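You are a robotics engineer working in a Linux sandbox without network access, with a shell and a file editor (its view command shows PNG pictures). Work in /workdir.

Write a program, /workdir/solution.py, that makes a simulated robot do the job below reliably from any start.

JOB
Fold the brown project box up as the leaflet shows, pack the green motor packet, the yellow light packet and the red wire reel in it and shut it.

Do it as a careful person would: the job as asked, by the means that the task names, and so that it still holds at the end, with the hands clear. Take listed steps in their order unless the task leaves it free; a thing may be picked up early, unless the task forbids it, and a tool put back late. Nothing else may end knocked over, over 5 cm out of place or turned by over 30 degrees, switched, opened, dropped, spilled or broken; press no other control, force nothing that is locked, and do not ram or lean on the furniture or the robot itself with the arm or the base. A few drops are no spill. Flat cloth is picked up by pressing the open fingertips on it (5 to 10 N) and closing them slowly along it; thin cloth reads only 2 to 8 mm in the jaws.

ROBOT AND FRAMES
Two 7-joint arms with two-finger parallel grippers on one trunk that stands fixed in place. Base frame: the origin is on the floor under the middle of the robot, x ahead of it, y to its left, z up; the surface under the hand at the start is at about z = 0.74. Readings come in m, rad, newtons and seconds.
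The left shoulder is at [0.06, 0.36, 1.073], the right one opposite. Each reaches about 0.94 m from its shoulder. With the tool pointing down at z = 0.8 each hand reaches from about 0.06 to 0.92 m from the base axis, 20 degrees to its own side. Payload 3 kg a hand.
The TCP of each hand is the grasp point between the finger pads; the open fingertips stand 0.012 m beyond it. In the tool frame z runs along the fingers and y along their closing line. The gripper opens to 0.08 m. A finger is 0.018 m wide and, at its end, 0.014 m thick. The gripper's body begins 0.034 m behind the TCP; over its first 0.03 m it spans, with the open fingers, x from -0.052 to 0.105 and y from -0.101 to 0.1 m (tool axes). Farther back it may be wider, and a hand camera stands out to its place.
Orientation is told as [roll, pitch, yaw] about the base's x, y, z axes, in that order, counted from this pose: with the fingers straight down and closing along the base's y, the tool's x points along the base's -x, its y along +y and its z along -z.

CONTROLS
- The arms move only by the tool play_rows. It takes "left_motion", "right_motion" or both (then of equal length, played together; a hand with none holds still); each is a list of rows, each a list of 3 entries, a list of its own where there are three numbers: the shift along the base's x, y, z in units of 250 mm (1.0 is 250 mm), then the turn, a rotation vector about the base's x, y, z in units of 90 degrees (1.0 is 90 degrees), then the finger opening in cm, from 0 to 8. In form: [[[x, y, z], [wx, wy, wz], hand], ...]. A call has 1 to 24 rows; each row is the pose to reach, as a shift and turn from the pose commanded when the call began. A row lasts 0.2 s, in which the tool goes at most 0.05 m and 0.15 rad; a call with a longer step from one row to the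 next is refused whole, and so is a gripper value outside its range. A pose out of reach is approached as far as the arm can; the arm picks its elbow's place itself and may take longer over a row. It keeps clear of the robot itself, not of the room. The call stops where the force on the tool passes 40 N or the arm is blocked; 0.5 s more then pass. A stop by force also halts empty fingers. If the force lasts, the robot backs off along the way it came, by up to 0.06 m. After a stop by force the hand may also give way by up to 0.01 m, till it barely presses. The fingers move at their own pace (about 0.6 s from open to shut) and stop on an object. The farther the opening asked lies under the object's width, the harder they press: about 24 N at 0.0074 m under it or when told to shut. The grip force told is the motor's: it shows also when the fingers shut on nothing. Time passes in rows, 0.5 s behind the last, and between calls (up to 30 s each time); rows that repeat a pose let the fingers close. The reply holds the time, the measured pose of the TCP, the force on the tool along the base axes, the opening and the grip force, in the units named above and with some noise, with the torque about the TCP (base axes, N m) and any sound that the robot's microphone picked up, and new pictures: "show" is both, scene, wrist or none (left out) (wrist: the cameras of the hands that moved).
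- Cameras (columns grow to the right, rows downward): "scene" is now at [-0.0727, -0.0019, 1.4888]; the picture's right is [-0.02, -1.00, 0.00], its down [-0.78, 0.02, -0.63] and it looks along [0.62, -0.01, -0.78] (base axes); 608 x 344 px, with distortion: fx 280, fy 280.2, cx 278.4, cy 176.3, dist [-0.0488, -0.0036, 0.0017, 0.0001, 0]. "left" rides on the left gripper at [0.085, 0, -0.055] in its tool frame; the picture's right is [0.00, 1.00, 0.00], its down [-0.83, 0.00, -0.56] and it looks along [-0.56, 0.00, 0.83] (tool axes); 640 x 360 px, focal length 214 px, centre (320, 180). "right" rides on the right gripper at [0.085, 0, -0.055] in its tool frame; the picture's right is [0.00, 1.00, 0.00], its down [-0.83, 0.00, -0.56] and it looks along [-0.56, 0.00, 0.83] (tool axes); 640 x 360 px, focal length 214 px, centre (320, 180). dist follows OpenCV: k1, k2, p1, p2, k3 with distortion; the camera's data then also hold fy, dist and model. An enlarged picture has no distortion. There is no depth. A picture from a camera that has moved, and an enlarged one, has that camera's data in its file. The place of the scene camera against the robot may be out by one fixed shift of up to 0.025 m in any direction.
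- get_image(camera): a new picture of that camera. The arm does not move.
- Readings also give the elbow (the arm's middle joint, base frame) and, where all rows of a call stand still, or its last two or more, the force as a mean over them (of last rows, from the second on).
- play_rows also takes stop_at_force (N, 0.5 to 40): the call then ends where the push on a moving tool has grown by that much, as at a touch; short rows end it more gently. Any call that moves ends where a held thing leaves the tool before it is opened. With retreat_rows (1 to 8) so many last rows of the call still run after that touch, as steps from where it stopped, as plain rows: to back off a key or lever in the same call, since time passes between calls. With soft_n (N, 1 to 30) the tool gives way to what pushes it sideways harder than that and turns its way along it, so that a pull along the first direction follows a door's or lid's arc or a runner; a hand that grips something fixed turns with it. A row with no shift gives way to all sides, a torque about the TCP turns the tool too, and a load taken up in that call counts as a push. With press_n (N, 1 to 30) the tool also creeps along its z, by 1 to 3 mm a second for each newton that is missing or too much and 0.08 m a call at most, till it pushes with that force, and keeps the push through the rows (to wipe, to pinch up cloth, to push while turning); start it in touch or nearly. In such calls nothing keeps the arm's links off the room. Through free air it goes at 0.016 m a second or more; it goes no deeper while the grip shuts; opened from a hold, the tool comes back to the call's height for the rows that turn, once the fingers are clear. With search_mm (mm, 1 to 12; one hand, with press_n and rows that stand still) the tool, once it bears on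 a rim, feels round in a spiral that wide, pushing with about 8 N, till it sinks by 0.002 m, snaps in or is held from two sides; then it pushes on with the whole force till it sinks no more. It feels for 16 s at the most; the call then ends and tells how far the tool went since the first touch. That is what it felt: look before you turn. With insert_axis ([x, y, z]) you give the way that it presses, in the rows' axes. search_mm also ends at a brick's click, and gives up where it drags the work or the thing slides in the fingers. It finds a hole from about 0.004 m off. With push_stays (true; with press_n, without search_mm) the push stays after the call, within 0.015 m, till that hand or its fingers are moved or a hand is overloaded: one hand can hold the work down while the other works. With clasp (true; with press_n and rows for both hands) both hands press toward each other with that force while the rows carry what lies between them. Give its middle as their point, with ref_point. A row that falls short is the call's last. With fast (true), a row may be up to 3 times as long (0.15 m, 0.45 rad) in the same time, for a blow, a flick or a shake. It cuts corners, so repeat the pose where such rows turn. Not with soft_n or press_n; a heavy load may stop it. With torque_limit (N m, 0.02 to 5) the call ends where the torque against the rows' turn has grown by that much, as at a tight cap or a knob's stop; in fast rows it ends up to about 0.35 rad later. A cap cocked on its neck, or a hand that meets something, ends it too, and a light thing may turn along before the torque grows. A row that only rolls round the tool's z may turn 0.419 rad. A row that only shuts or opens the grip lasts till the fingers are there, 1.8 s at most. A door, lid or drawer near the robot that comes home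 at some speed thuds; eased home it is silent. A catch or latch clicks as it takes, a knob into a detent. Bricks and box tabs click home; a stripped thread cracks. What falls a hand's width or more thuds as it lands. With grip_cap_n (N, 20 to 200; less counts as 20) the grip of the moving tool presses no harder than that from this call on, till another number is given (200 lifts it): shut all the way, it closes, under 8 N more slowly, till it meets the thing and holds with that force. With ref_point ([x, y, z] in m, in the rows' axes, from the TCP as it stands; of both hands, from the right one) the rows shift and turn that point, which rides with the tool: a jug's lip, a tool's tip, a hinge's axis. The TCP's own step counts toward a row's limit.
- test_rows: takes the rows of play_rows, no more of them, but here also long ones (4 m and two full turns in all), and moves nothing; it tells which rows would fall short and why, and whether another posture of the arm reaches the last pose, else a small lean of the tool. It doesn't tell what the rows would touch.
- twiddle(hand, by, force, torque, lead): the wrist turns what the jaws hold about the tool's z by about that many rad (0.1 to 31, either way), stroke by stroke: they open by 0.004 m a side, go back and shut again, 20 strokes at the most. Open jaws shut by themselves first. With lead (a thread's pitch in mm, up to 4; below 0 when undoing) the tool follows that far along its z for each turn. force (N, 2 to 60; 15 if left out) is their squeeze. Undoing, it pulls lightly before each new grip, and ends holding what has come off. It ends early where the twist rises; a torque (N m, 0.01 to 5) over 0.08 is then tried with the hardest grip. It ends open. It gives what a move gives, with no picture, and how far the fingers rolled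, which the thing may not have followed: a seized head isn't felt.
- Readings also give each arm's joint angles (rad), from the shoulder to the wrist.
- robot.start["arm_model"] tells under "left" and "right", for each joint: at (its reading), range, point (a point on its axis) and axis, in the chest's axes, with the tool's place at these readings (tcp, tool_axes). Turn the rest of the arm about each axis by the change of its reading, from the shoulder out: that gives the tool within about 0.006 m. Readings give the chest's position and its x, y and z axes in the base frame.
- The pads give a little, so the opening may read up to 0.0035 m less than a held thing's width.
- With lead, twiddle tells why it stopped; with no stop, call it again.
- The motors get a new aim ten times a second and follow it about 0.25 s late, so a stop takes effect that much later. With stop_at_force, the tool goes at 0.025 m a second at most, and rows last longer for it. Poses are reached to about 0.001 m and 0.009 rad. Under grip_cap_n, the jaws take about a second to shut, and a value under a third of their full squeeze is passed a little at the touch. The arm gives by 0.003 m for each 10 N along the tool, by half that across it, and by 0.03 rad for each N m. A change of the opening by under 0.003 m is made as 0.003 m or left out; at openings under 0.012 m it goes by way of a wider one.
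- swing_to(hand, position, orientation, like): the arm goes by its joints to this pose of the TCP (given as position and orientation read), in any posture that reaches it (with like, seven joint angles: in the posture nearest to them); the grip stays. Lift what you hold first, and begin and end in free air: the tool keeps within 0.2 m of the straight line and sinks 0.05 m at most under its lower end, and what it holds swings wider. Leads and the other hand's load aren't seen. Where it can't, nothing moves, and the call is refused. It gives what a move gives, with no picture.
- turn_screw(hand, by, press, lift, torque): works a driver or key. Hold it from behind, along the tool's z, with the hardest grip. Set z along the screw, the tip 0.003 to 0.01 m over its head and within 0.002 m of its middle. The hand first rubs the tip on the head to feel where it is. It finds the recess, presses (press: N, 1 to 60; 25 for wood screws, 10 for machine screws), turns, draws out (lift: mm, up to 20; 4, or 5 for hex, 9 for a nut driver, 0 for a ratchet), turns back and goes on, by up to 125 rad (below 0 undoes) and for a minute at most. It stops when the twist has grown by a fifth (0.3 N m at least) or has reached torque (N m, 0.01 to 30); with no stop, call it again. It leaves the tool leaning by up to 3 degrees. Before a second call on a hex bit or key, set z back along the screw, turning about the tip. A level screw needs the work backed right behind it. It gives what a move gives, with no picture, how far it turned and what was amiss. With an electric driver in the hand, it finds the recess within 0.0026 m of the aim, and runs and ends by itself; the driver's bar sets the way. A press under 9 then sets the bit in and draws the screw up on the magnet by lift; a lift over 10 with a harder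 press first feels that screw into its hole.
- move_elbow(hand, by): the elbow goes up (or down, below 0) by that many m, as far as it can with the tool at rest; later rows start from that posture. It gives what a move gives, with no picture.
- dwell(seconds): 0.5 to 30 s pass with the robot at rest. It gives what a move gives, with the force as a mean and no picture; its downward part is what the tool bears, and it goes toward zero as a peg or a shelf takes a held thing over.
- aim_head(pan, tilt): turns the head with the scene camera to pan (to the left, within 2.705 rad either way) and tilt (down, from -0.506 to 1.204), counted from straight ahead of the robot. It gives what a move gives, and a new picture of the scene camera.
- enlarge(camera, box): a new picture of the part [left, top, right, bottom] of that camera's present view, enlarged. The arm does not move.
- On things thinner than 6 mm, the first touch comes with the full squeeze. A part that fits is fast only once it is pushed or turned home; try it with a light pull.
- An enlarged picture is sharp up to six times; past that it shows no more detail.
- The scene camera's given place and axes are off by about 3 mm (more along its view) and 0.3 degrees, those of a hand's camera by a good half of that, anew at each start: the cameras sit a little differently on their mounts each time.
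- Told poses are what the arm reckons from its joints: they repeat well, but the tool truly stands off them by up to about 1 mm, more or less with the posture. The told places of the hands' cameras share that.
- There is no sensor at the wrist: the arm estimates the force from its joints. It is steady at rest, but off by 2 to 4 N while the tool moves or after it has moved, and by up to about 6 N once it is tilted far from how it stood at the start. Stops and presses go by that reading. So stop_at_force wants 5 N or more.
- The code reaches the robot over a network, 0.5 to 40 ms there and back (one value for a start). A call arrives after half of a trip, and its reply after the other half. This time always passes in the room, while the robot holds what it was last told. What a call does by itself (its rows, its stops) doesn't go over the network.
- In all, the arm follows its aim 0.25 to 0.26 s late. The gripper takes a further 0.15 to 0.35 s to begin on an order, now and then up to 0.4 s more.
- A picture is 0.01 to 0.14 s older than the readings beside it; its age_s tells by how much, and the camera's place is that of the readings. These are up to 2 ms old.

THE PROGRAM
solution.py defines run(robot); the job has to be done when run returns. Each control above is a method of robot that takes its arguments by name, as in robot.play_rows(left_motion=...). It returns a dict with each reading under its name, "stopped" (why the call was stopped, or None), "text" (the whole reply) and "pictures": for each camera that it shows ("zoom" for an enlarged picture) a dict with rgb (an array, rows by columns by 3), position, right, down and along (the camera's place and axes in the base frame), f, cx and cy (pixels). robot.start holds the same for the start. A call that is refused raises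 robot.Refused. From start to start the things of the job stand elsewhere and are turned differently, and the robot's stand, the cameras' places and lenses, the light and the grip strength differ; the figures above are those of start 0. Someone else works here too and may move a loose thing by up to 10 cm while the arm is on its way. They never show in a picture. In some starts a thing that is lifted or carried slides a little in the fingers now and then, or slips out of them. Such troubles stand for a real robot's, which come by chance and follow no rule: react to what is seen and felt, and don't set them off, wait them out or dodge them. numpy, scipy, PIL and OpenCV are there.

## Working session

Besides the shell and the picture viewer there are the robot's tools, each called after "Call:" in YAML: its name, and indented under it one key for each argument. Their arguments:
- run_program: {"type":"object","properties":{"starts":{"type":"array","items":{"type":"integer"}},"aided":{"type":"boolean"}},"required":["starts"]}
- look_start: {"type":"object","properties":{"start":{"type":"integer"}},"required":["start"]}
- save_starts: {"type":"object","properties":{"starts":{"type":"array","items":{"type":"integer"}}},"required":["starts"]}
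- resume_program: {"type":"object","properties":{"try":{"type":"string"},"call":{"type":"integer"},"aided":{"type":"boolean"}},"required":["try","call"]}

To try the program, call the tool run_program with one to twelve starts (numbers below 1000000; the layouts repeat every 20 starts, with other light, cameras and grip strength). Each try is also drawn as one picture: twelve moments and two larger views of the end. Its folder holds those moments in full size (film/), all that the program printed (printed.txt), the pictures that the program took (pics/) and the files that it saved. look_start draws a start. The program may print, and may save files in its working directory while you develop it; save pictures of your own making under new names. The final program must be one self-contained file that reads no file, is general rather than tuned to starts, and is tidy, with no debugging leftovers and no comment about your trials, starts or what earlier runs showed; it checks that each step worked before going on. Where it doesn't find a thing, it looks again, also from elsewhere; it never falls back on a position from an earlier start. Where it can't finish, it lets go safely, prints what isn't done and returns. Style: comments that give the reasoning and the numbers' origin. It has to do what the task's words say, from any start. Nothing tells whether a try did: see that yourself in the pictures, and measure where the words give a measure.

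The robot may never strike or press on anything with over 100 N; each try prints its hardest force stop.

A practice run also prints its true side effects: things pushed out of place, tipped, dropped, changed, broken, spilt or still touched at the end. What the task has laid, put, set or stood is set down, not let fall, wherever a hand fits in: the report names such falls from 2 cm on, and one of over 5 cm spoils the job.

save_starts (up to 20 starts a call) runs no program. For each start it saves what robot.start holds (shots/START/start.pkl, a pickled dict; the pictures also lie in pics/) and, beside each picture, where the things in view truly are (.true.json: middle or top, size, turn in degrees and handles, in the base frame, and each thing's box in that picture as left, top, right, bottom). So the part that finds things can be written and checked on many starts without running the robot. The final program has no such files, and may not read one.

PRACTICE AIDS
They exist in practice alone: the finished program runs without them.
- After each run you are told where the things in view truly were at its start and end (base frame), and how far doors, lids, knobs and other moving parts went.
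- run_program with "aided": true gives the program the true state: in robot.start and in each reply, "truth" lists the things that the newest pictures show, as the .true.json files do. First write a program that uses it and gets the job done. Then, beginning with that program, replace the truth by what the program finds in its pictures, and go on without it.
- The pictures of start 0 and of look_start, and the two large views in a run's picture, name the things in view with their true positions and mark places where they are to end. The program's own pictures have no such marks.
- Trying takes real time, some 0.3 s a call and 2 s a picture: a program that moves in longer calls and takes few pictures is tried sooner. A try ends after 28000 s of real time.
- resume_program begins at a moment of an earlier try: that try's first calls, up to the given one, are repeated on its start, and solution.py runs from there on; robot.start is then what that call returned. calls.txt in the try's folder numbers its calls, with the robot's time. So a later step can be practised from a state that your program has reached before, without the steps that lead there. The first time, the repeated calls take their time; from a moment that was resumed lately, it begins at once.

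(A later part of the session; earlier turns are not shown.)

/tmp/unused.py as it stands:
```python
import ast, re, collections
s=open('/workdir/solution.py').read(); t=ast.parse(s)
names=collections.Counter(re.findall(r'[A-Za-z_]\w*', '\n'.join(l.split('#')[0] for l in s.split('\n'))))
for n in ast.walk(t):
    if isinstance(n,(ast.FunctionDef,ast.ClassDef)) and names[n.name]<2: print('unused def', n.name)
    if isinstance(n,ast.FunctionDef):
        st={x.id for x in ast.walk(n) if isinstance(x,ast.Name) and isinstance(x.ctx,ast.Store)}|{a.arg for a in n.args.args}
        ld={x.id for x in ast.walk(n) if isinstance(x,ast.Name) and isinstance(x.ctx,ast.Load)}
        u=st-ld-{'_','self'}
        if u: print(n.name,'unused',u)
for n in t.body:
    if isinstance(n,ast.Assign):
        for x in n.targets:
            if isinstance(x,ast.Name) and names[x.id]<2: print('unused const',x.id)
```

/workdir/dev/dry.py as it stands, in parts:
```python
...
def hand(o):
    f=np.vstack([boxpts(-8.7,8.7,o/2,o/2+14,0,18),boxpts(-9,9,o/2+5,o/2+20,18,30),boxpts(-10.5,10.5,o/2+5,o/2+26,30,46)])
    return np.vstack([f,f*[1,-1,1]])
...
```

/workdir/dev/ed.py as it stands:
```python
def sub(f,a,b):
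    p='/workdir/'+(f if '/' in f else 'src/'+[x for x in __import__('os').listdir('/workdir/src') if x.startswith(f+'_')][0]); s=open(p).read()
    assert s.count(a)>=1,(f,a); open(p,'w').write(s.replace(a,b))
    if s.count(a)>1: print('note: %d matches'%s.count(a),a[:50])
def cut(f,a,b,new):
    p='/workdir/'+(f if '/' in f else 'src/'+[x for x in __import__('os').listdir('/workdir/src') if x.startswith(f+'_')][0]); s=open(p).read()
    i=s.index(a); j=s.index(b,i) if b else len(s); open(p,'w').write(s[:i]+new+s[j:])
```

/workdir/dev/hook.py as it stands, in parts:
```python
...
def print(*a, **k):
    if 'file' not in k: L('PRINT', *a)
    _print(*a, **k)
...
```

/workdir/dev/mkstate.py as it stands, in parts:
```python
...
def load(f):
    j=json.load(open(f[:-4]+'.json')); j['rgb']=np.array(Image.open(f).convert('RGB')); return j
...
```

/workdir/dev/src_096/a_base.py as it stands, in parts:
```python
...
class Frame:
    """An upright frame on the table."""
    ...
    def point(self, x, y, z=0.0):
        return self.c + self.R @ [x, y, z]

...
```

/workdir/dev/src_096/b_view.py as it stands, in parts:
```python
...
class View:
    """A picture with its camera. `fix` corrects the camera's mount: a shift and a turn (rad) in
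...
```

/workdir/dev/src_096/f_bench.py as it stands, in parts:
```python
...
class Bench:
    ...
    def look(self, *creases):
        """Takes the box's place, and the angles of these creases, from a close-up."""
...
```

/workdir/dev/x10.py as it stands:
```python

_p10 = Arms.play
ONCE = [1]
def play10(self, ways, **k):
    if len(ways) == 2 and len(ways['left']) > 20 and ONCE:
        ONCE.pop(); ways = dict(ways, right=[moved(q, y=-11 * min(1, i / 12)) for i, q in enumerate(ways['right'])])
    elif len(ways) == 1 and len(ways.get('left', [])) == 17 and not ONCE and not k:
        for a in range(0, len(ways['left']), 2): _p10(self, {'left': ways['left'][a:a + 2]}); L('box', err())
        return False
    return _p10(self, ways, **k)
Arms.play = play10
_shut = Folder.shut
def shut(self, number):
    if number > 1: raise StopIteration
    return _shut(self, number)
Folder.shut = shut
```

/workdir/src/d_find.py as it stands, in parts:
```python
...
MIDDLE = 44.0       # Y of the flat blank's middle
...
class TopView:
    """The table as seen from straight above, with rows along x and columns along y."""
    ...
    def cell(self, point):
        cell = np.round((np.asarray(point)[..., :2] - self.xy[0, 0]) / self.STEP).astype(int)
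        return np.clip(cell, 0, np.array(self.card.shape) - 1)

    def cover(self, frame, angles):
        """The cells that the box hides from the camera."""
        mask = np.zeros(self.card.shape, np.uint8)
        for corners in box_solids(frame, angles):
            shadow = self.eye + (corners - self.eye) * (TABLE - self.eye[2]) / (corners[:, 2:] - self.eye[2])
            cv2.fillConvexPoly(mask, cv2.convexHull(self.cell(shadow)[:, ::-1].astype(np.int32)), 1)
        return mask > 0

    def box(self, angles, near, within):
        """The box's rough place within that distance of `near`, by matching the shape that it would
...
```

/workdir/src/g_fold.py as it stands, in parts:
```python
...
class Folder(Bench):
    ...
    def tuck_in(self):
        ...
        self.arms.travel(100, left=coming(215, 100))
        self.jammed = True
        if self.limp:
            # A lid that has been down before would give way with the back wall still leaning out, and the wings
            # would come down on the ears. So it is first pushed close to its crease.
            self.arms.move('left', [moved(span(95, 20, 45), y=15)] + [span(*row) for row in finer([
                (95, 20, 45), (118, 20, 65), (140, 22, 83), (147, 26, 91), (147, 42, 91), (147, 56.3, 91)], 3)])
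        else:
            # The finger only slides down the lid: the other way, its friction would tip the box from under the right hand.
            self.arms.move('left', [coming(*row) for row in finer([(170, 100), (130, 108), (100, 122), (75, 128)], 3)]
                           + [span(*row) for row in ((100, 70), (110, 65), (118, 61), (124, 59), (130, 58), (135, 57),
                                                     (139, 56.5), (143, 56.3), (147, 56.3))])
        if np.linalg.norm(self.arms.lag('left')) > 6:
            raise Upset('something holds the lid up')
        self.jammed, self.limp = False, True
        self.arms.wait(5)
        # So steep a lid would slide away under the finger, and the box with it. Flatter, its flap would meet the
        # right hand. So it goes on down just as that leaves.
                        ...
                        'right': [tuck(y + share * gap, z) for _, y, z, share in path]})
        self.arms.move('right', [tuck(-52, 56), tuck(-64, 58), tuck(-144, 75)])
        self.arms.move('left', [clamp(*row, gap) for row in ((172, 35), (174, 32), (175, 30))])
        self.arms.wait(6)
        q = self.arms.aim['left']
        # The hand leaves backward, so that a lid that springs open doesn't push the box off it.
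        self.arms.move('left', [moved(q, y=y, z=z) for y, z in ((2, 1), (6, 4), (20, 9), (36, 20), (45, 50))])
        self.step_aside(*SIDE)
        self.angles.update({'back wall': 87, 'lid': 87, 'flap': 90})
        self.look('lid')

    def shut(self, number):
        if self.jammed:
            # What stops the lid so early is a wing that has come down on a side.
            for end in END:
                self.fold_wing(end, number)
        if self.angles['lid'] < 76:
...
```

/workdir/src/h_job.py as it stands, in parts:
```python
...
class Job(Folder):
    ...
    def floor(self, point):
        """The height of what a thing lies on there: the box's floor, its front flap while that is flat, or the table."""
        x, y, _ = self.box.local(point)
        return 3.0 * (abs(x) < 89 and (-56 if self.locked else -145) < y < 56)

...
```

```bash
cd /workdir && ls runs/105_start1021 runs/105_start1021/pics | tail -50; dev/lz 105 | tail -40
```

```text
pics
printed.txt
solution.py
state_358_shut_the_box.b64

runs/105_start1021/pics:
408_zoom.json
408_zoom.png
411_zoom.json
411_zoom.png
413_zoom.json
413_zoom.png
419_zoom.json
419_zoom.png
435_zoom.json
435_zoom.png
439_scene.json
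439_scene.png
440_left.json
440_left.png
441_right.json
441_right.png
442_scene.json
442_scene.png
446_scene.json
446_scene.png
447_left.json
447_left.png
448_right.json
448_right.png
449_scene.json
449_scene.png
453_scene.json
453_scene.png
454_left.json
454_left.png
455_right.json
455_right.png
456_scene.json
456_scene.png
460_scene.json
460_scene.png
461_left.json
461_left.png
462_right.json
462_right.png
463_scene.json
463_scene.png
467_zoom.json
467_zoom.png
#363 t675 look box 523,-50 y0.8 e[0.1 0.3] -0.2 sh0.87 mis181  | 
#364 t679     l -21,252,74 F0,-1,2 r 1,-48,51 F-3,1,22 BW42 Li16 Fp55 nW93 fW96 
#365 t684     l -22,35,58 F-2,-1,4 r 1,-48,51 F-3,1,21 BW91 Li56 Fp55 nW93 fW96 
#366 t689     l -22,35,58 F-1,-1,4 r 1,-48,51 F-3,1,21 BW91 Li56 Fp55 nW93 fW96 
#367 t691     l -22,34,51 F0,0,3 r -1,-93,68 F-5,0,1 BW91 Li63 Fp55 nW93 fW96 
#368 t692     l -22,35,51 F-2,3,4 r 36,-105,85 F-1,-1,1 BW91 Li62 Fp55 nW93 fW96 
#369 t692 look box 523,-52 y0.9 e[0.1 0.1] -0.1 sh0.66 mis140  | 
#370 t693     l -22,36,50 F-2,-1,4 r 37,-66,86 F-4,0,0 BW91 Li64 Fp55 nW93 fW96 
#371 t698     l -21,35,43 F-2,5,18 r 36,-61,51 F-4,0,2 BW88 Li74 Fp82 nW93 fW96 
#372 t699     l -21,35,41 F0,6,16 r 36,-64,52 F-4,-2,1 BW88 Li75 Fp74 nW93 fW96 
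#373 t701     l -22,33,36 F-1,1,4 r 36,-153,71 F-4,0,0 BW91 Li79 Fp55 nW93 fW96 
#374 t702     l -22,34,36 F-1,0,3 r 36,-150,71 F-3,0,1 BW91 Li83 Fp45 nW93 fW96 
#375 t708     l -21,34,36 F-1,-1,4 r 36,-150,71 F-3,0,1 BW91 Li83 Fp45 nW93 fW96 
#376 t710     l -19,82,85 F0,0,2 r 34,-148,71 F-3,0,0 BW62 Li55 Fp45 nW93 fW96 
#377 t714     l -8,340,101 F1,0,2 r -28,-239,99 F-2,0,3 BW52 Li49 Fp45 nW93 fW96 
#378 t716     l 93,455,240 F1,-2,0 r -29,-239,99 F-1,1,2 BW52 Li49 Fp45 nW93 fW96 
#383 t723     l -9,340,100 F1,2,1 r -29,-239,99 F-1,1,2 BW52 Li49 Fp45 nW93 fW96 
#384 t723 look box 523,-52 y0.9 e[0.4 6. ] -1.1 sh0.71 mis3117 Li=87/49 | BW52 Li49 Fp45 nW93 fW96
#384 t723 PRINT While trying to shut the box: the box is not where it was.
#385 t725     l -9,340,110 F1,1,1 r -29,-239,99 F-1,2,2 BW52 Li49 Fp45 nW93 fW96 
#386 t727     l -9,340,110 F1,1,1 r -29,-239,110 F-1,0,1 BW52 Li49 Fp45 nW93 fW96 
#387 t730     l -57,461,230 F-1,0,-1 r -85,-339,230 F-1,0,2 BW52 Li49 Fp45 nW93 fW96 
#391 t730 PRINT While trying to shut the box: the box is not to be seen.
#392 t733     l -56,460,240 F-1,2,1 r -84,-339,230 F-1,0,2 BW52 Li49 Fp45 nW93 fW96 
#393 t735     l -57,460,240 F-1,2,2 r -85,-339,239 F-3,0,2 BW52 Li49 Fp45 nW93 fW96 
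#394 t736     l -57,460,230 F0,1,0 r -84,-340,229 F-3,0,2 BW52 Li49 Fp45 nW93 fW96 
#398 t736 PRINT While trying to shut the box: the box is not to be seen.
#399 t740     l -56,460,240 F-1,0,0 r -84,-340,229 F-3,1,2 BW52 Li49 Fp45 nW93 fW96 
#400 t742     l -56,460,240 F-1,0,0 r -84,-340,239 F-2,1,1 BW52 Li49 Fp45 nW93 fW96 
#401 t743     l -57,460,230 F-1,0,0 r -84,-340,229 F-2,0,2 BW52 Li49 Fp45 nW93 fW96 
#405 t743 PRINT While trying to shut the box: the box is not to be seen.
#406 t746     l -57,460,241 F0,0,1 r -84,-340,229 F-2,0,2 BW52 Li49 Fp45 nW93 fW96 
#407 t748     l -57,460,241 F0,0,1 r -84,-339,239 F-1,0,1 BW52 Li49 Fp45 nW93 fW96 
#408 t750     l -57,460,230 F2,0,0 r -84,-340,230 F-2,1,3 BW52 Li49 Fp45 nW93 fW96 
#412 t750 PRINT While trying to shut the box: the box is not to be seen.
#412 t750 PRINT Not done: shut the box.
#413 t753     l -57,460,240 F-1,0,2 r -84,-340,230 F-2,1,3 BW52 Li49 Fp45 nW93 fW96 
#414 t755     l -57,460,240 F-1,0,2 r -84,-339,239 F-4,1,2 BW52 Li49 Fp45 nW93 fW96 
#415 t757     l -57,461,230 F0,-1,1 r -84,-340,230 F-2,1,2 BW52 Li49 Fp45 nW93 fW96 
#416 t757 FINAL box 523,-52 y0.9 e[0.4 6. ] -1.1 BW52 Li49 Fp45 nW93 fW96 [('38,-12,13', 0), ('-37,-13,12', 0), ('0,33,13', 0)]
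```

```bash
cd /workdir && cat > /tmp/t1.py <<'E'
import glob,json,pickle,zlib,base64,numpy as np
from PIL import Image
exec(''.join(open(f).read() for f in sorted(glob.glob('/workdir/src/?_*.py'))))
s=pickle.loads(zlib.decompress(base64.b64decode(open('runs/105_start1021/state_358_shut_the_box.b64').read())))
def pic(n):
    j=json.load(open(n+'.json')); j['rgb']=np.array(Image.open(n+'.png').convert('RGB')); return j
p=pic('runs/105_start1021/pics/442_scene'); print({k:v for k,v in p.items() if k!='rgb'})
v=View(p,s['fix']['scene'],s['hue']['scene']); top=TopView(v)
B=Frame(*s['box']); print(s['angles'])
for g in ((87,87,90),(67,56,72),(47,20,55),(52,49,45),(52,44,55)):
    a={**s['angles'],'back wall':g[0],'lid':g[1],'flap':g[2]}
    b,sh=top.box(a,B.point(0,MIDDLE),170); print(g,b.c,b.yaw,sh)
r,c=top.cell(B.c); 
im=np.dstack([top.card*255,top.cover(B,{**s['angles'],'back wall':52,'lid':49,'flap':45})*160,top.bare*100]).astype('u1')[r-60:r+60,c-60:c+60][::-1,::-1]
Image.fromarray(im).resize((600,600),0).save('/tmp/a.png')
E
python3 /tmp/t1.py
```

```text
{'position': [-0.0729, 0.0099, 1.4892], 'right': [0.1078, -0.9942, 0.0], 'down': [-0.7734, -0.0838, -0.6283], 'along': [0.6246, 0.0677, -0.778], 'f': 333.8, 'cx': 278.4, 'cy': 176.3, 'fy': 334.1, 'dist': [-0.0488, -0.0036, 0.0017, 0.0001, 0], 'model': 'radial', 'age_s': 0.027}
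{'far front ear': 90, 'far back ear': np.float64(94.5), 'lid': np.float64(15.0), 'far side': 90, 'near front ear': 90, 'near back ear': np.float64(90.5), 'near side': 90, 'front wall': 90, 'wall top': 88, 'inner wall': 91, 'back wall': np.float64(43.5), 'near wing': np.float64(93.5), 'far wing': np.float64(96.0), 'flap': np.float64(56.5)}
(87, 87, 90) [524.16514732 -23.83256672 740.        ] -5.0 0.4917942439440304
(67, 56, 72) [523.83485268 -51.83256672 740.        ] 5.0 0.5161157024793388
(47, 20, 55) [516.61196202 -82.50073636 740.        ] -15.0 0.47475343766339256
(52, 49, 45) [524. -56. 740.] 0.0 0.6791135641605971
(52, 44, 55) [524. -60. 740.] 0.0 0.6676335498795586
```

View /workdir/runs/105_start1021/pics/467_zoom.png

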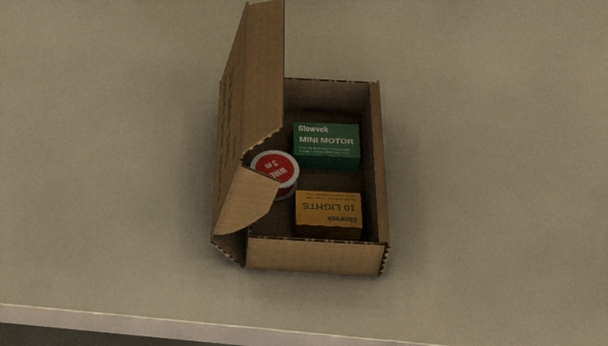

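```bash
cd /workdir && cat > /tmp/e.py <<'E'
exec(open('/workdir/dev/ed.py').read())
sub('g',"""        self.angles.update({'back wall': 87, 'lid': 87, 'flap': 90})
        self.look('lid')
""","""        try:
            self.angles.update({'back wall': 87, 'lid': 87, 'flap': 90})
            self.look('lid')
        except Upset:
            # If the flap has missed its place, both creases spring back to 0.6 of a right angle.
            self.angles.update({'back wall': 52, 'lid': 50, 'flap': 50})
            self.look('lid', 'back wall', 'flap')
""")
E
python3 /tmp/e.py; awk 'length>120{print FILENAME":"FNR": "length}' src/*; python3 /tmp/unused.py; dev/build "from=093_start1021:shut" v=1 extra=x10.py
```

```text
src/g_fold.py:356: 123
src/h_job.py:21: 121
roll_front_wall unused {'number'}
fold_flap unused {'number'}
survey unused {'number'}
/workdir/runs/093_start1021/state_358_shut_the_box.b64
1735 lines
```

Call:
resume_program:
  try: "093_start1021"
  call: 358
  aided: true

```text
start 1021: the program ran to its end; ended at 814 s after 78 calls; force stops 0; side effects: none; picture: runs/106_start1021/film.png
truly, at the start (base frame, m): brown project box middle [0.623, 0.042, 0.741], turned 93.0 degrees; green motor packet middle [0.709, 0.278, 0.75], turned -125.0 degrees; brown project box inside top [0.621, 0.042, 0.743], turned 93.0 degrees; yellow light packet middle [0.505, 0.264, 0.749], turned 68.0 degrees; red wire reel middle [0.423, -0.247, 0.75], turned 168.0 degrees; brown project box left side middle [0.63, -0.068, 0.741], turned to 0.0 degrees (shut 90.0, open 0.0); brown project box left front ear middle [0.71, -0.063, 0.741], turned to -0.0 degrees (shut 90.0, open 0.0); brown project box left back ear middle [0.552, -0.073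, 0.741], turned to 0.0 degrees (shut 90.0, open 0.0); deck spacer middle [0.586, 0.52, 0.766], turned 90.0 degrees; brass thumb nut middle [0.526, 0.52, 0.754], turned 90.0 degrees; rover battery middle [0.466, 0.527, 0.755], turned -90.0 degrees; brown project box right back ear middle [0.539, 0.148, 0.741], turned to 0.0 degrees (shut 90.0, open 0.0); brown project box left lid wing middle [0.475, -0.067, 0.741], turned to 0.0 degrees (shut 90.0, open 0.0); deck spacer middle [0.586, 0.57, 0.766], turned 90.0 degrees; brown project box right side middle [0.616, 0.153, 0.741], turned to 0.0 degrees (shut 90.0, open 0.0); brass thumb nut middle [0.526, 0.57, 0.754], turned 90.0 degrees
truly, at the end (base frame, m): brown project box middle [0.524, -0.063, 0.741], turned 4.0 degrees; rover battery middle [0.466, 0.527, 0.755], turned -90.0 degrees; brass thumb nut middle [0.526, 0.52, 0.754], turned 90.0 degrees; deck spacer middle [0.586, 0.52, 0.766], turned 90.0 degrees; brass thumb nut middle [0.526, 0.57, 0.754], turned 90.0 degrees; rover battery middle [0.466, 0.595, 0.755], turned -90.0 degrees; rover parts board middle [0.521, 0.595, 0.752], turned -90.0 degrees; brown project box wall top middle [0.527, -0.116, 0.784], turned to 94.9 degrees (shut 90.0, open 0.0); brown project box front wall middle [0.528, -0.119, 0.763], turned to 89.4 degrees (shut 90.0, open 0.0); brown project box inner wall middle [0.527, -0.112, 0.763], turned to 84.1 degrees (shut 90.0, open 0.0); brown project box lid flap middle [0.527, -0.108, 0.767], turned to 86.2 degrees (shut 90.0, open 0.0); rover deck middle [0.706, 0.606, 0.763], turned 0.0 degrees; brown project box left side middle [0.436, -0.069, 0.763], turned to 91.4 degrees (shut 90.0, open 0.0); brown project box left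 lid wing middle [0.44, -0.064, 0.769], turned to 91.5 degrees (shut 90.0, open 0.0); brown project box lid middle [0.523, -0.056, 0.784], turned to 93.2 degrees (shut 90.0, open 0.0); brown project box right lid wing middle [0.607, -0.052, 0.769], turned to 94.4 degrees (shut 90.0, open 0.0)
truly, parts that move: brown project box left side turns from 90 (shut) to 0 (open) degrees: 0 at the start, 0 to 91.5 on the way, 91.4 at the end; brown project box left front ear turns from 90 (shut) to 0 (open) degrees: -0 at the start, -0 to -0 on the way, -0 at the end; brown project box left back ear turns from 90 (shut) to 0 (open) degrees: 0 at the start, 0 to 90.3 on the way, 89.4 at the end; brown project box right back ear turns from 90 (shut) to 0 (open) degrees: 0 at the start, 0 to 90.7 on the way, 89.4 at the end; brown project box left lid wing turns from 90 (shut) to 0 (open) degrees: 0 at the start, 0 to 93.4 on the way, 91.5 at the end; brown project box right side turns from 90 (shut) to 0 (open) degrees: 0 at the start, 0 to 91.5 on the way, 91.4 at the end; brown project box wall top turns from 90 (shut) to 0 (open) degrees: 95 at the start, 94.9 to 95 on the way, 94.9 at the end; brown project box front wall turns from 90 (shut) to 0 (open) degrees: 89.4 at the start, 89.3 to 89.4 on the way, 89.4 at the end
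While trying to shut the box: the lid has sprung open.
```

```bash
cd /workdir && dev/lz 106 | sed -n '/#384/,$p'
```

```text
#384 t723 look box 523,-51 y0.8 e[0.6 8.8] -2.2 sh0.72 mis3418 Li=87/49 | BW52 Li49 Fp46 nW93 fW96
#385 t723 look box 523,-60 y3.1 e[0.3 0.1] 0.1 sh0.61 mis213 Li=40/49 BW=60/52 Fp=36/46 | BW52 Li49 Fp46 nW93 fW96
#385 t723 PRINT While trying to shut the box: the lid has sprung open.
#386 t727     l -3,344,110 F2,0,1 r -33,-236,99 F-1,1,1 BW52 Li49 Fp46 nW93 fW96 
#387 t729     l -3,344,110 F2,1,1 r -32,-236,110 F-1,0,2 BW52 Li49 Fp46 nW93 fW96 
#388 t732     l -49,464,230 F1,-1,1 r -91,-336,230 F-2,1,1 BW52 Li49 Fp46 nW93 fW96 
#394 t732 look box 523,-59 y2.8 e[0.3 0.9] -0.2 sh0.89 mis123 Li=46/49 BW=54/52 | BW52 Li49 Fp46 nW93 fW96
#395 t736     l -4,336,100 F-2,0,3 r -35,-244,99 F-3,2,1 BW52 Li49 Fp46 nW93 fW96 
#396 t739     l -4,336,100 F1,0,0 r 0,-49,65 F-2,0,2 BW52 Li49 Fp46 nW93 fW96 
#397 t739 look box 523,-58 y2.8 e[0.4 1.6] -0.2 sh0.75 mis216  | 
#398 t741     l -5,336,100 F1,0,0 r 1,-47,51 F-4,2,23 BW52 Li49 Fp46 nW93 fW96 
#399 t741 look box 523,-58 y2.9 e[0.4 1.6] -0.1 sh0.77 mis242  | 
#400 t745     l -21,253,74 F0,-1,1 r 1,-47,51 F-4,0,23 BW52 Li49 Fp46 nW93 fW96 
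#401 t747     l -21,123,39 F-1,0,1 r 1,-48,51 F-4,1,22 BW52 Li49 Fp46 nW93 fW96  e[0.41.6] -0.1
#402 t748     l -21,106,43 F1,0,2 r 1,-47,51 F-4,1,22 BW58 Li50 Fp46 nW93 fW96  e[0.41.6] -0.1
#403 t749     l -22,90,44 F1,1,4 r 1,-47,51 F-4,1,22 BW70 Li53 Fp46 nW93 fW96  e[0.41.6] -0.1
#404 t750     l -22,74,42 F0,1,0 r 1,-47,51 F-4,1,22 BW82 Li57 Fp46 nW93 fW96  e[0.41.6] -0.1
#405 t750     l -21,67,42 F-1,0,1 r 1,-46,51 F-4,1,22 BW86 Li57 Fp46 nW93 fW96  e[0.52.6] -0.1
#406 t752     l -22,58,45 F-1,1,2 r 1,-46,51 F-4,1,22 BW89 Li57 Fp46 nW93 fW96  e[0.52.6] -0.1
#407 t752     l -22,49,50 F-2,0,3 r 1,-46,51 F-4,1,22 BW88 Li59 Fp46 nW93 fW96  e[0.52.6] -0.1
#408 t753     l -22,41,55 F-1,1,1 r 1,-46,51 F-4,1,22 BW87 Li62 Fp46 nW93 fW96  e[0.52.6] -0.1
#409 t754     l -22,37,58 F-1,0,3 r 1,-46,51 F-4,1,22 BW86 Li62 Fp46 nW93 fW96  e[0.52.6] -0.1
#410 t760     l -22,37,58 F0,0,3 r 1,-46,51 F-4,1,22 BW86 Li62 Fp46 nW93 fW96 
#411 t761     l -21,37,51 F0,0,1 r -3,-90,68 F-4,-1,0 BW85 Li70 Fp46 nW93 fW96 
#412 t762     l -21,37,51 F-1,1,1 r 37,-104,86 F-3,1,1 BW84 Li71 Fp46 nW93 fW96 
#413 t762 look box 524,-61 y3.3 e[0.7 2. ] 0.3 sh0.41 mis537  | 
#414 t763     l -21,37,49 F0,-1,0 r 37,-64,86 F-2,0,1 BW84 Li72 Fp46 nW93 fW96 
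#415 t768     l -21,34,38 F1,2,4 r 35,-52,51 F-4,-4,2 BW86 Li82 Fp100 nW92 fW95 
#416 t769     l -22,34,37 F1,3,5 r 35,-54,51 F-4,-4,2 BW86 Li83 Fp92 nW92 fW94 
#417 t771     l -22,34,37 F2,2,4 r 35,-153,71 F-3,0,1 BW86 Li83 Fp92 nW92 fW94 
#418 t772     l -22,35,35 F-2,-1,0 r 34,-151,71 F-3,0,1 BW87 Fp90 nW92 fW94 
#419 t778     l -22,35,35 F-2,-1,1 r 34,-151,71 F-3,0,1 BW87 Fp90 nW92 fW94 
#420 t780     l -19,80,84 F-1,-1,2 r 34,-151,70 F-3,-1,0 BW87 Fp90 nW92 fW94 
#421 t784     l 1,337,100 F0,1,1 r -39,-242,99 F-2,1,0 BW87 Fp90 nW92 fW94 
#422 t786     l 108,457,240 F-1,2,-1 r -39,-242,99 F-1,1,0 BW87 Fp90 nW92 fW94 
#427 t792     l 0,336,100 F-1,0,2 r -40,-243,99 F-2,1,1 BW87 Fp90 nW92 fW94 
#428 t792 look box 524,-62 y3.8 e[-0.2  0.7] -0.2 sh0.94 mis3 Li=88/88 | BW87 Fp90 nW92 fW94
#429 t794     l 0,337,100 F-1,1,0 r 0,-46,70 F-2,0,1 BW87 Fp90 nW92 fW94 
#430 t796     l 0,337,100 F-1,1,0 r 0,-47,46 F-3,-1,11 BW87 Fp86 nW92 fW94 
#431 t808     l 0,337,100 F-1,1,0 r 0,-47,46 F-3,0,11 BW87 Fp86 nW92 fW94 
#432 t809     l 0,337,100 F-1,0,0 r 0,-46,69 F-3,-1,0 BW87 Fp86 nW92 fW94 
#433 t811     l 0,336,100 F0,1,1 r -40,-244,99 F-2,1,1 BW87 Fp86 nW92 fW94 
#434 t811 look box 524,-62 y3.7 e[0.1 0.8] -0.3 sh0.96 mis0 Li=90/93 | BW87 Fp86 nW92 fW94
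#435 t814     l -42,467,230 F1,1,1 r -98,-331,230 F-2,-1,0 BW87 Fp86 nW92 fW94 
#436 t814 FINAL box 524,-62 y3.7 e[0.1 0.8] -0.3 BW87 Fp86 nW92 fW94 [('37,-12,13', 0), ('-38,-12,12', 0), ('0,33,13', 0)]
```

```bash
cd /workdir && cat > /tmp/e.py <<'E'
exec(open('/workdir/dev/ed.py').read())
sub('g',"""            # The finger only slides down the lid: the other way, its friction would tip the box from under the right hand.
""","""            # The finger only slides down the lid: upward, its friction would tip the box from under the right hand.
""")
sub('h',"""The height of what a thing lies on there: the box's floor, its front flap while that is flat, or the table.""","""The height of what a thing lies on there: the box's floor, its flat front flap or the table.""")
E
python3 /tmp/e.py; awk 'length>120{print FILENAME":"FNR": "length}' src/*; for d in runs/096*; do echo $d $(cat $d/printed.txt | head -5 | cut -c1-100); done; dev/build
```

```text
runs/096_start2001
runs/096_start2006
runs/096_start2007 While trying to turn the blank: stopped in row 6 (right hand): the force on the tool passed its limi While trying to shut the box: the box is not where it was. While trying to shut the box: something holds the lid up. While trying to shut the box: the fingers found nothing to hold down. While trying to shut the box: the fingers found nothing to hold down.
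runs/096_start2008
runs/096_start2009
runs/096_start2012
runs/096_start2013
runs/096_start2014 While trying to bring the things round to the front: the thing has slid in the fingers. While trying to bring the things round to the front: something is in the way. While trying to bring the things round to the front: the thing has slid in the fingers. While trying to bring the things round to the front: the thing has slid in the fingers. While trying to bring the things round to the front: the thing has slid in the fingers.
runs/096_start2015
runs/096_start2016 While trying to bring the things round to the front: something is in the way. Not yet able to fold the far wing. While trying to pack the yellow light packet: the right hand fell short of its aim. While trying to pack the yellow light packet: the right hand fell short of its aim. While trying to pack the yellow light packet: the right hand fell short of its aim.
runs/096_start2017
runs/096_start2018
1719 lines
```

Call:
run_program:
  starts: [2014,2016,2007,2100,2101,2102,2103,2104,2105,2110,2111,2119]
  aided: true

```text
start 2014: the program ran to its end; ended at 817 s after 440 calls; force stops 0; side effects: none; picture: runs/107_start2014/film.png
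truly, at the start (base frame, m): brown project box middle [0.587, -0.111, 0.741], turned -59.0 degrees; green motor packet middle [0.581, 0.103, 0.75], turned 152.0 degrees; brown project box inside top [0.589, -0.11, 0.743], turned -59.0 degrees; yellow light packet middle [0.777, 0.112, 0.749], turned 101.0 degrees; red wire reel middle [0.563, -0.325, 0.75], turned -111.0 degrees; brown project box inner wall middle [0.478, -0.177, 0.741], turned to 0.0 degrees (shut 90.0, open 0.0); brown project box wall top middle [0.499, -0.165, 0.741], turned to -0.0 degrees (shut 90.0, open 0.0); brown project box right front ear middle [0.576, -0.247, 0.741], turned to -0.0 degrees (shut 90.0, open 0.0); brown project box front wall middle [0.52, -0.152, 0.741], turned to -0.0 degrees (shut 90.0, open 0.0); brown project box right side middle [0.645, -0.206, 0.741], turned to 0.0 degrees (shut 90.0, open 0.0); brown project box left front ear middle [0.461, -0.058, 0.741], turned to -0.0 degrees (shut 90.0, open 0.0); brown project box left side middle [0.53, -0.017, 0.741], turned to 0.0 degrees (shut 90.0, open 0.0); brown project box left lid wing middle [0.667, 0.054, 0.741], turned to 0.0 degrees (shut 90.0, open 0.0); brown project box left back ear middle [0.596, 0.023, 0.741], turned to 0.0 degrees (shut 90.0, open 0.0); brown project box right back ear middle [0.711, -0.165, 0.741], turned to 0.0 degrees (shut 90.0, open 0.0); brown project box back wall middle [0.654, -0.071, 0.741], turned to -0.0 degrees (shut 90.0, open 0.0)
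truly, at the end (base frame, m): brown project box middle [0.528, -0.056, 0.741], turned 3.0 degrees; yellow light packet middle [0.492, -0.071, 0.752], turned 93.0 degrees; rover battery middle [0.466, 0.477, 0.755], turned -90.0 degrees; brass thumb nut middle [0.526, 0.47, 0.754], turned 90.0 degrees; deck spacer middle [0.586, 0.47, 0.766], turned 90.0 degrees; brass thumb nut middle [0.526, 0.52, 0.754], turned 90.0 degrees; rover battery middle [0.466, 0.545, 0.755], turned -90.0 degrees; deck spacer middle [0.586, 0.52, 0.766], turned 90.0 degrees; rover parts board middle [0.521, 0.545, 0.752], turned -90.0 degrees; brown project box wall top middle [0.531, -0.109, 0.784], turned to 94.8 degrees (shut 90.0, open 0.0); brown project box front wall middle [0.531, -0.113, 0.763], turned to 89.4 degrees (shut 90.0, open 0.0); rover deck middle [0.706, 0.556, 0.763], turned 0.0 degrees; brown project box inner wall middle [0.531, -0.106, 0.763], turned to 84.2 degrees (shut 90.0, open 0.0); brown project box lid flap middle [0.53, -0.101, 0.767], turned to 86.3 degrees (shut 90.0, open 0.0); brown project box right front ear middle [0.592, -0.106, 0.762], turned to 89.6 degrees (shut 90.0, open 0.0); brown project box left side middle [0.44, -0.06, 0.763], turned to 90.7 degrees (shut 90.0, open 0.0)
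truly, parts that move: brown project box inner wall turns from 90 (shut) to 0 (open) degrees: 0 at the start, -0.1 to 108.2 on the way, 84.2 at the end; brown project box wall top turns from 90 (shut) to 0 (open) degrees: -0 at the start, -0.2 to 98.1 on the way, 94.8 at the end; brown project box right front ear turns from 90 (shut) to 0 (open) degrees: -0 at the start, -27.8 to 156.3 on the way, 89.6 at the end; brown project box front wall turns from 90 (shut) to 0 (open) degrees: -0 at the start, -0 to 90.6 on the way, 89.4 at the end; brown project box right side turns from 90 (shut) to 0 (open) degrees: 0 at the start, 0 to 148.3 on the way, 91.5 at the end; brown project box left front ear turns from 90 (shut) to 0 (open) degrees: -0 at the start, -27.8 to 159.7 on the way, 89.6 at the end; brown project box left side turns from 90 (shut) to 0 (open) degrees: 0 at the start, 0 to 148.2 on the way, 90.7 at the end; brown project box left lid wing turns from 90 (shut) to 0 (open) degrees: 0 at the start, -0.1 to 164.3 on the way, 97.2 at the end

start 2016: the program ran to its end; ended at 867 s after 477 calls; force stops 1, the hardest at 40 N; side effects: none; picture: runs/107_start2016/film.png
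truly, at the start (base frame, m): brown project box middle [0.428, -0.052, 0.741], turned -81.0 degrees; green motor packet middle [0.332, 0.134, 0.75], turned -93.0 degrees; brown project box inside top [0.43, -0.051, 0.743], turned -81.0 degrees; yellow light packet middle [0.48, 0.144, 0.749], turned 69.0 degrees; red wire reel middle [0.433, -0.294, 0.75], turned 100.0 degrees; brown project box left lid wing middle [0.564, 0.071, 0.741], turned to 0.0 degrees (shut 90.0, open 0.0); brown project box left back ear middle [0.487, 0.07, 0.741], turned to 0.0 degrees (shut 90.0, open 0.0); brown project box lid flap middle [0.645, -0.017, 0.741], turned to 0.0 degrees (shut 90.0, open 0.0); brown project box lid middle [0.577, -0.028, 0.741], turned to -0.0 degrees (shut 90.0, open 0.0); brown project box back wall middle [0.505, -0.039, 0.741], turned to -0.0 degrees (shut 90.0, open 0.0); brown project box left side middle [0.41, 0.058, 0.741], turned to 0.0 degrees (shut 90.0, open 0.0); brown project box right back ear middle [0.522, -0.148, 0.741], turned to 0.0 degrees (shut 90.0, open 0.0); brown project box right side middle [0.445, -0.161, 0.741], turned to 0.0 degrees (shut 90.0, open 0.0); brown project box right lid wing middle [0.595, -0.126, 0.741], turned to 0.0 degrees (shut 90.0, open 0.0); box leaflet middle [0.854, -0.086, 0.873], turned -86.0 degrees; brown project box right front ear middle [0.366, -0.173, 0.741], turned to -0.0 degrees (shut 90.0, open 0.0)
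truly, at the end (base frame, m): brown project box middle [0.483, -0.083, 0.741], turned 7.0 degrees; brown project box inside top [0.483, -0.081, 0.743], turned 7.0 degrees; yellow light packet middle [0.448, -0.1, 0.752], turned 97.0 degrees; deck spacer middle [0.436, 0.47, 0.766], turned 90.0 degrees; deck spacer middle [0.436, 0.52, 0.766], turned 90.0 degrees; brass thumb nut middle [0.376, 0.47, 0.754], turned 90.0 degrees; brass thumb nut middle [0.376, 0.52, 0.754], turned 90.0 degrees; rover battery middle [0.316, 0.477, 0.755], turned -90.0 degrees; rover parts board middle [0.371, 0.545, 0.752], turned -90.0 degrees; rover deck middle [0.556, 0.556, 0.763], turned 0.0 degrees; rover battery middle [0.316, 0.545, 0.755], turned -90.0 degrees; brown project box wall top middle [0.49, -0.136, 0.784], turned to 94.9 degrees (shut 90.0, open 0.0); brown project box front wall middle [0.49, -0.139, 0.763], turned to 89.4 degrees (shut 90.0, open 0.0); brown project box inner wall middle [0.489, -0.132, 0.763], turned to 84.1 degrees (shut 90.0, open 0.0); brown project box lid flap middle [0.489, -0.128, 0.767], turned to 86.2 degrees (shut 90.0, open 0.0); brown project box left side middle [0.396, -0.093, 0.763], turned to 91.5 degrees (shut 90.0, open 0.0)
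truly, parts that move: brown project box left lid wing turns from 90 (shut) to 0 (open) degrees: 0 at the start, 0 to 163.8 on the way, 96.9 at the end; brown project box left back ear turns from 90 (shut) to 0 (open) degrees: 0 at the start, -29.5 to 154.1 on the way, 89.4 at the end; brown project box lid flap turns from 90 (shut) to 0 (open) degrees: 0 at the start, 0 to 96.9 on the way, 86.2 at the end; brown project box lid turns from 90 (shut) to 0 (open) degrees: -0 at the start, -0 to 93.2 on the way, 93.1 at the end; brown project box back wall turns from 90 (shut) to 0 (open) degrees: -0 at the start, -0.6 to 90.6 on the way, 86.6 at the end; brown project box left side turns from 90 (shut) to 0 (open) degrees: 0 at the start, -0.2 to 148.7 on the way, 91.5 at the end; brown project box right back ear turns from 90 (shut) to 0 (open) degrees: 0 at the start, -29.4 to 155.4 on the way, 89.4 at the end; brown project box right side turns from 90 (shut) to 0 (open) degrees: 0 at the start, 0 to 148.7 on the way, 91.5 at the end
While trying to turn the blank: stopped in row 6 (right hand): the force on the tool passed its limit at 40 N (the readings are from after the stop); the commanded pose is now the measured one.
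While trying to bring the things round to the right: the hand lost what it held.

start 2007: the program ran to its end; ended at 800 s after 424 calls; force stops 0; side effects: none; picture: runs/107_start2007/film.png
truly, at the start (base frame, m): brown project box middle [0.42, 0.014, 0.741], turned -104.0 degrees; green motor packet middle [0.549, 0.368, 0.75], turned -177.0 degrees; brown project box inside top [0.422, 0.013, 0.743], turned -104.0 degrees; yellow light packet middle [0.502, 0.241, 0.749], turned 142.0 degrees; red wire reel middle [0.34, -0.208, 0.75], turned -74.0 degrees; brown project box right lid wing middle [0.545, -0.121, 0.741], turned to 0.0 degrees (shut 90.0, open 0.0); brown project box right back ear middle [0.468, -0.113, 0.741], turned to 0.0 degrees (shut 90.0, open 0.0); brown project box lid middle [0.567, -0.024, 0.741], turned to -0.0 degrees (shut 90.0, open 0.0); brown project box lid flap middle [0.633, -0.041, 0.741], turned to 0.0 degrees (shut 90.0, open 0.0); brown project box left side middle [0.448, 0.121, 0.741], turned to 0.0 degrees (shut 90.0, open 0.0); brown project box back wall middle [0.496, -0.006, 0.741], turned to -0.0 degrees (shut 90.0, open 0.0); brown project box left back ear middle [0.523, 0.101, 0.741], turned to 0.0 degrees (shut 90.0, open 0.0); brown project box left front ear middle [0.37, 0.141, 0.741], turned to -0.0 degrees (shut 90.0, open 0.0); brown project box right side middle [0.393, -0.094, 0.741], turned to 0.0 degrees (shut 90.0, open 0.0); brown project box left lid wing middle [0.594, 0.072, 0.741], turned to 0.0 degrees (shut 90.0, open 0.0); box leaflet middle [0.881, -0.079, 0.873], turned -92.0 degrees
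truly, at the end (base frame, m): brown project box middle [0.516, -0.053, 0.741], turned 1.0 degrees; deck spacer middle [0.486, 0.57, 0.766], turned 90.0 degrees; brass thumb nut middle [0.426, 0.57, 0.754], turned 90.0 degrees; rover battery middle [0.366, 0.577, 0.755], turned -90.0 degrees; deck spacer middle [0.486, 0.62, 0.766], turned 90.0 degrees; brass thumb nut middle [0.426, 0.62, 0.754], turned 90.0 degrees; rover parts board middle [0.421, 0.645, 0.752], turned -90.0 degrees; rover battery middle [0.366, 0.645, 0.755], turned -90.0 degrees; brown project box wall top middle [0.517, -0.106, 0.785], turned to 87.1 degrees (shut 90.0, open 0.0); brown project box front wall middle [0.517, -0.109, 0.763], turned to 89.4 degrees (shut 90.0, open 0.0); rover deck middle [0.606, 0.656, 0.763], turned 0.0 degrees; brown project box inner wall middle [0.517, -0.103, 0.764], turned to 92.9 degrees (shut 90.0, open 0.0); brown project box lid flap middle [0.517, -0.098, 0.768], turned to 85.7 degrees (shut 90.0, open 0.0); brown project box left side middle [0.427, -0.054, 0.763], turned to 90.2 degrees (shut 90.0, open 0.0); brown project box left lid wing middle [0.433, -0.05, 0.769], turned to 95.4 degrees (shut 90.0, open 0.0); brown project box lid middle [0.516, -0.046, 0.785], turned to 92.8 degrees (shut 90.0, open 0.0)
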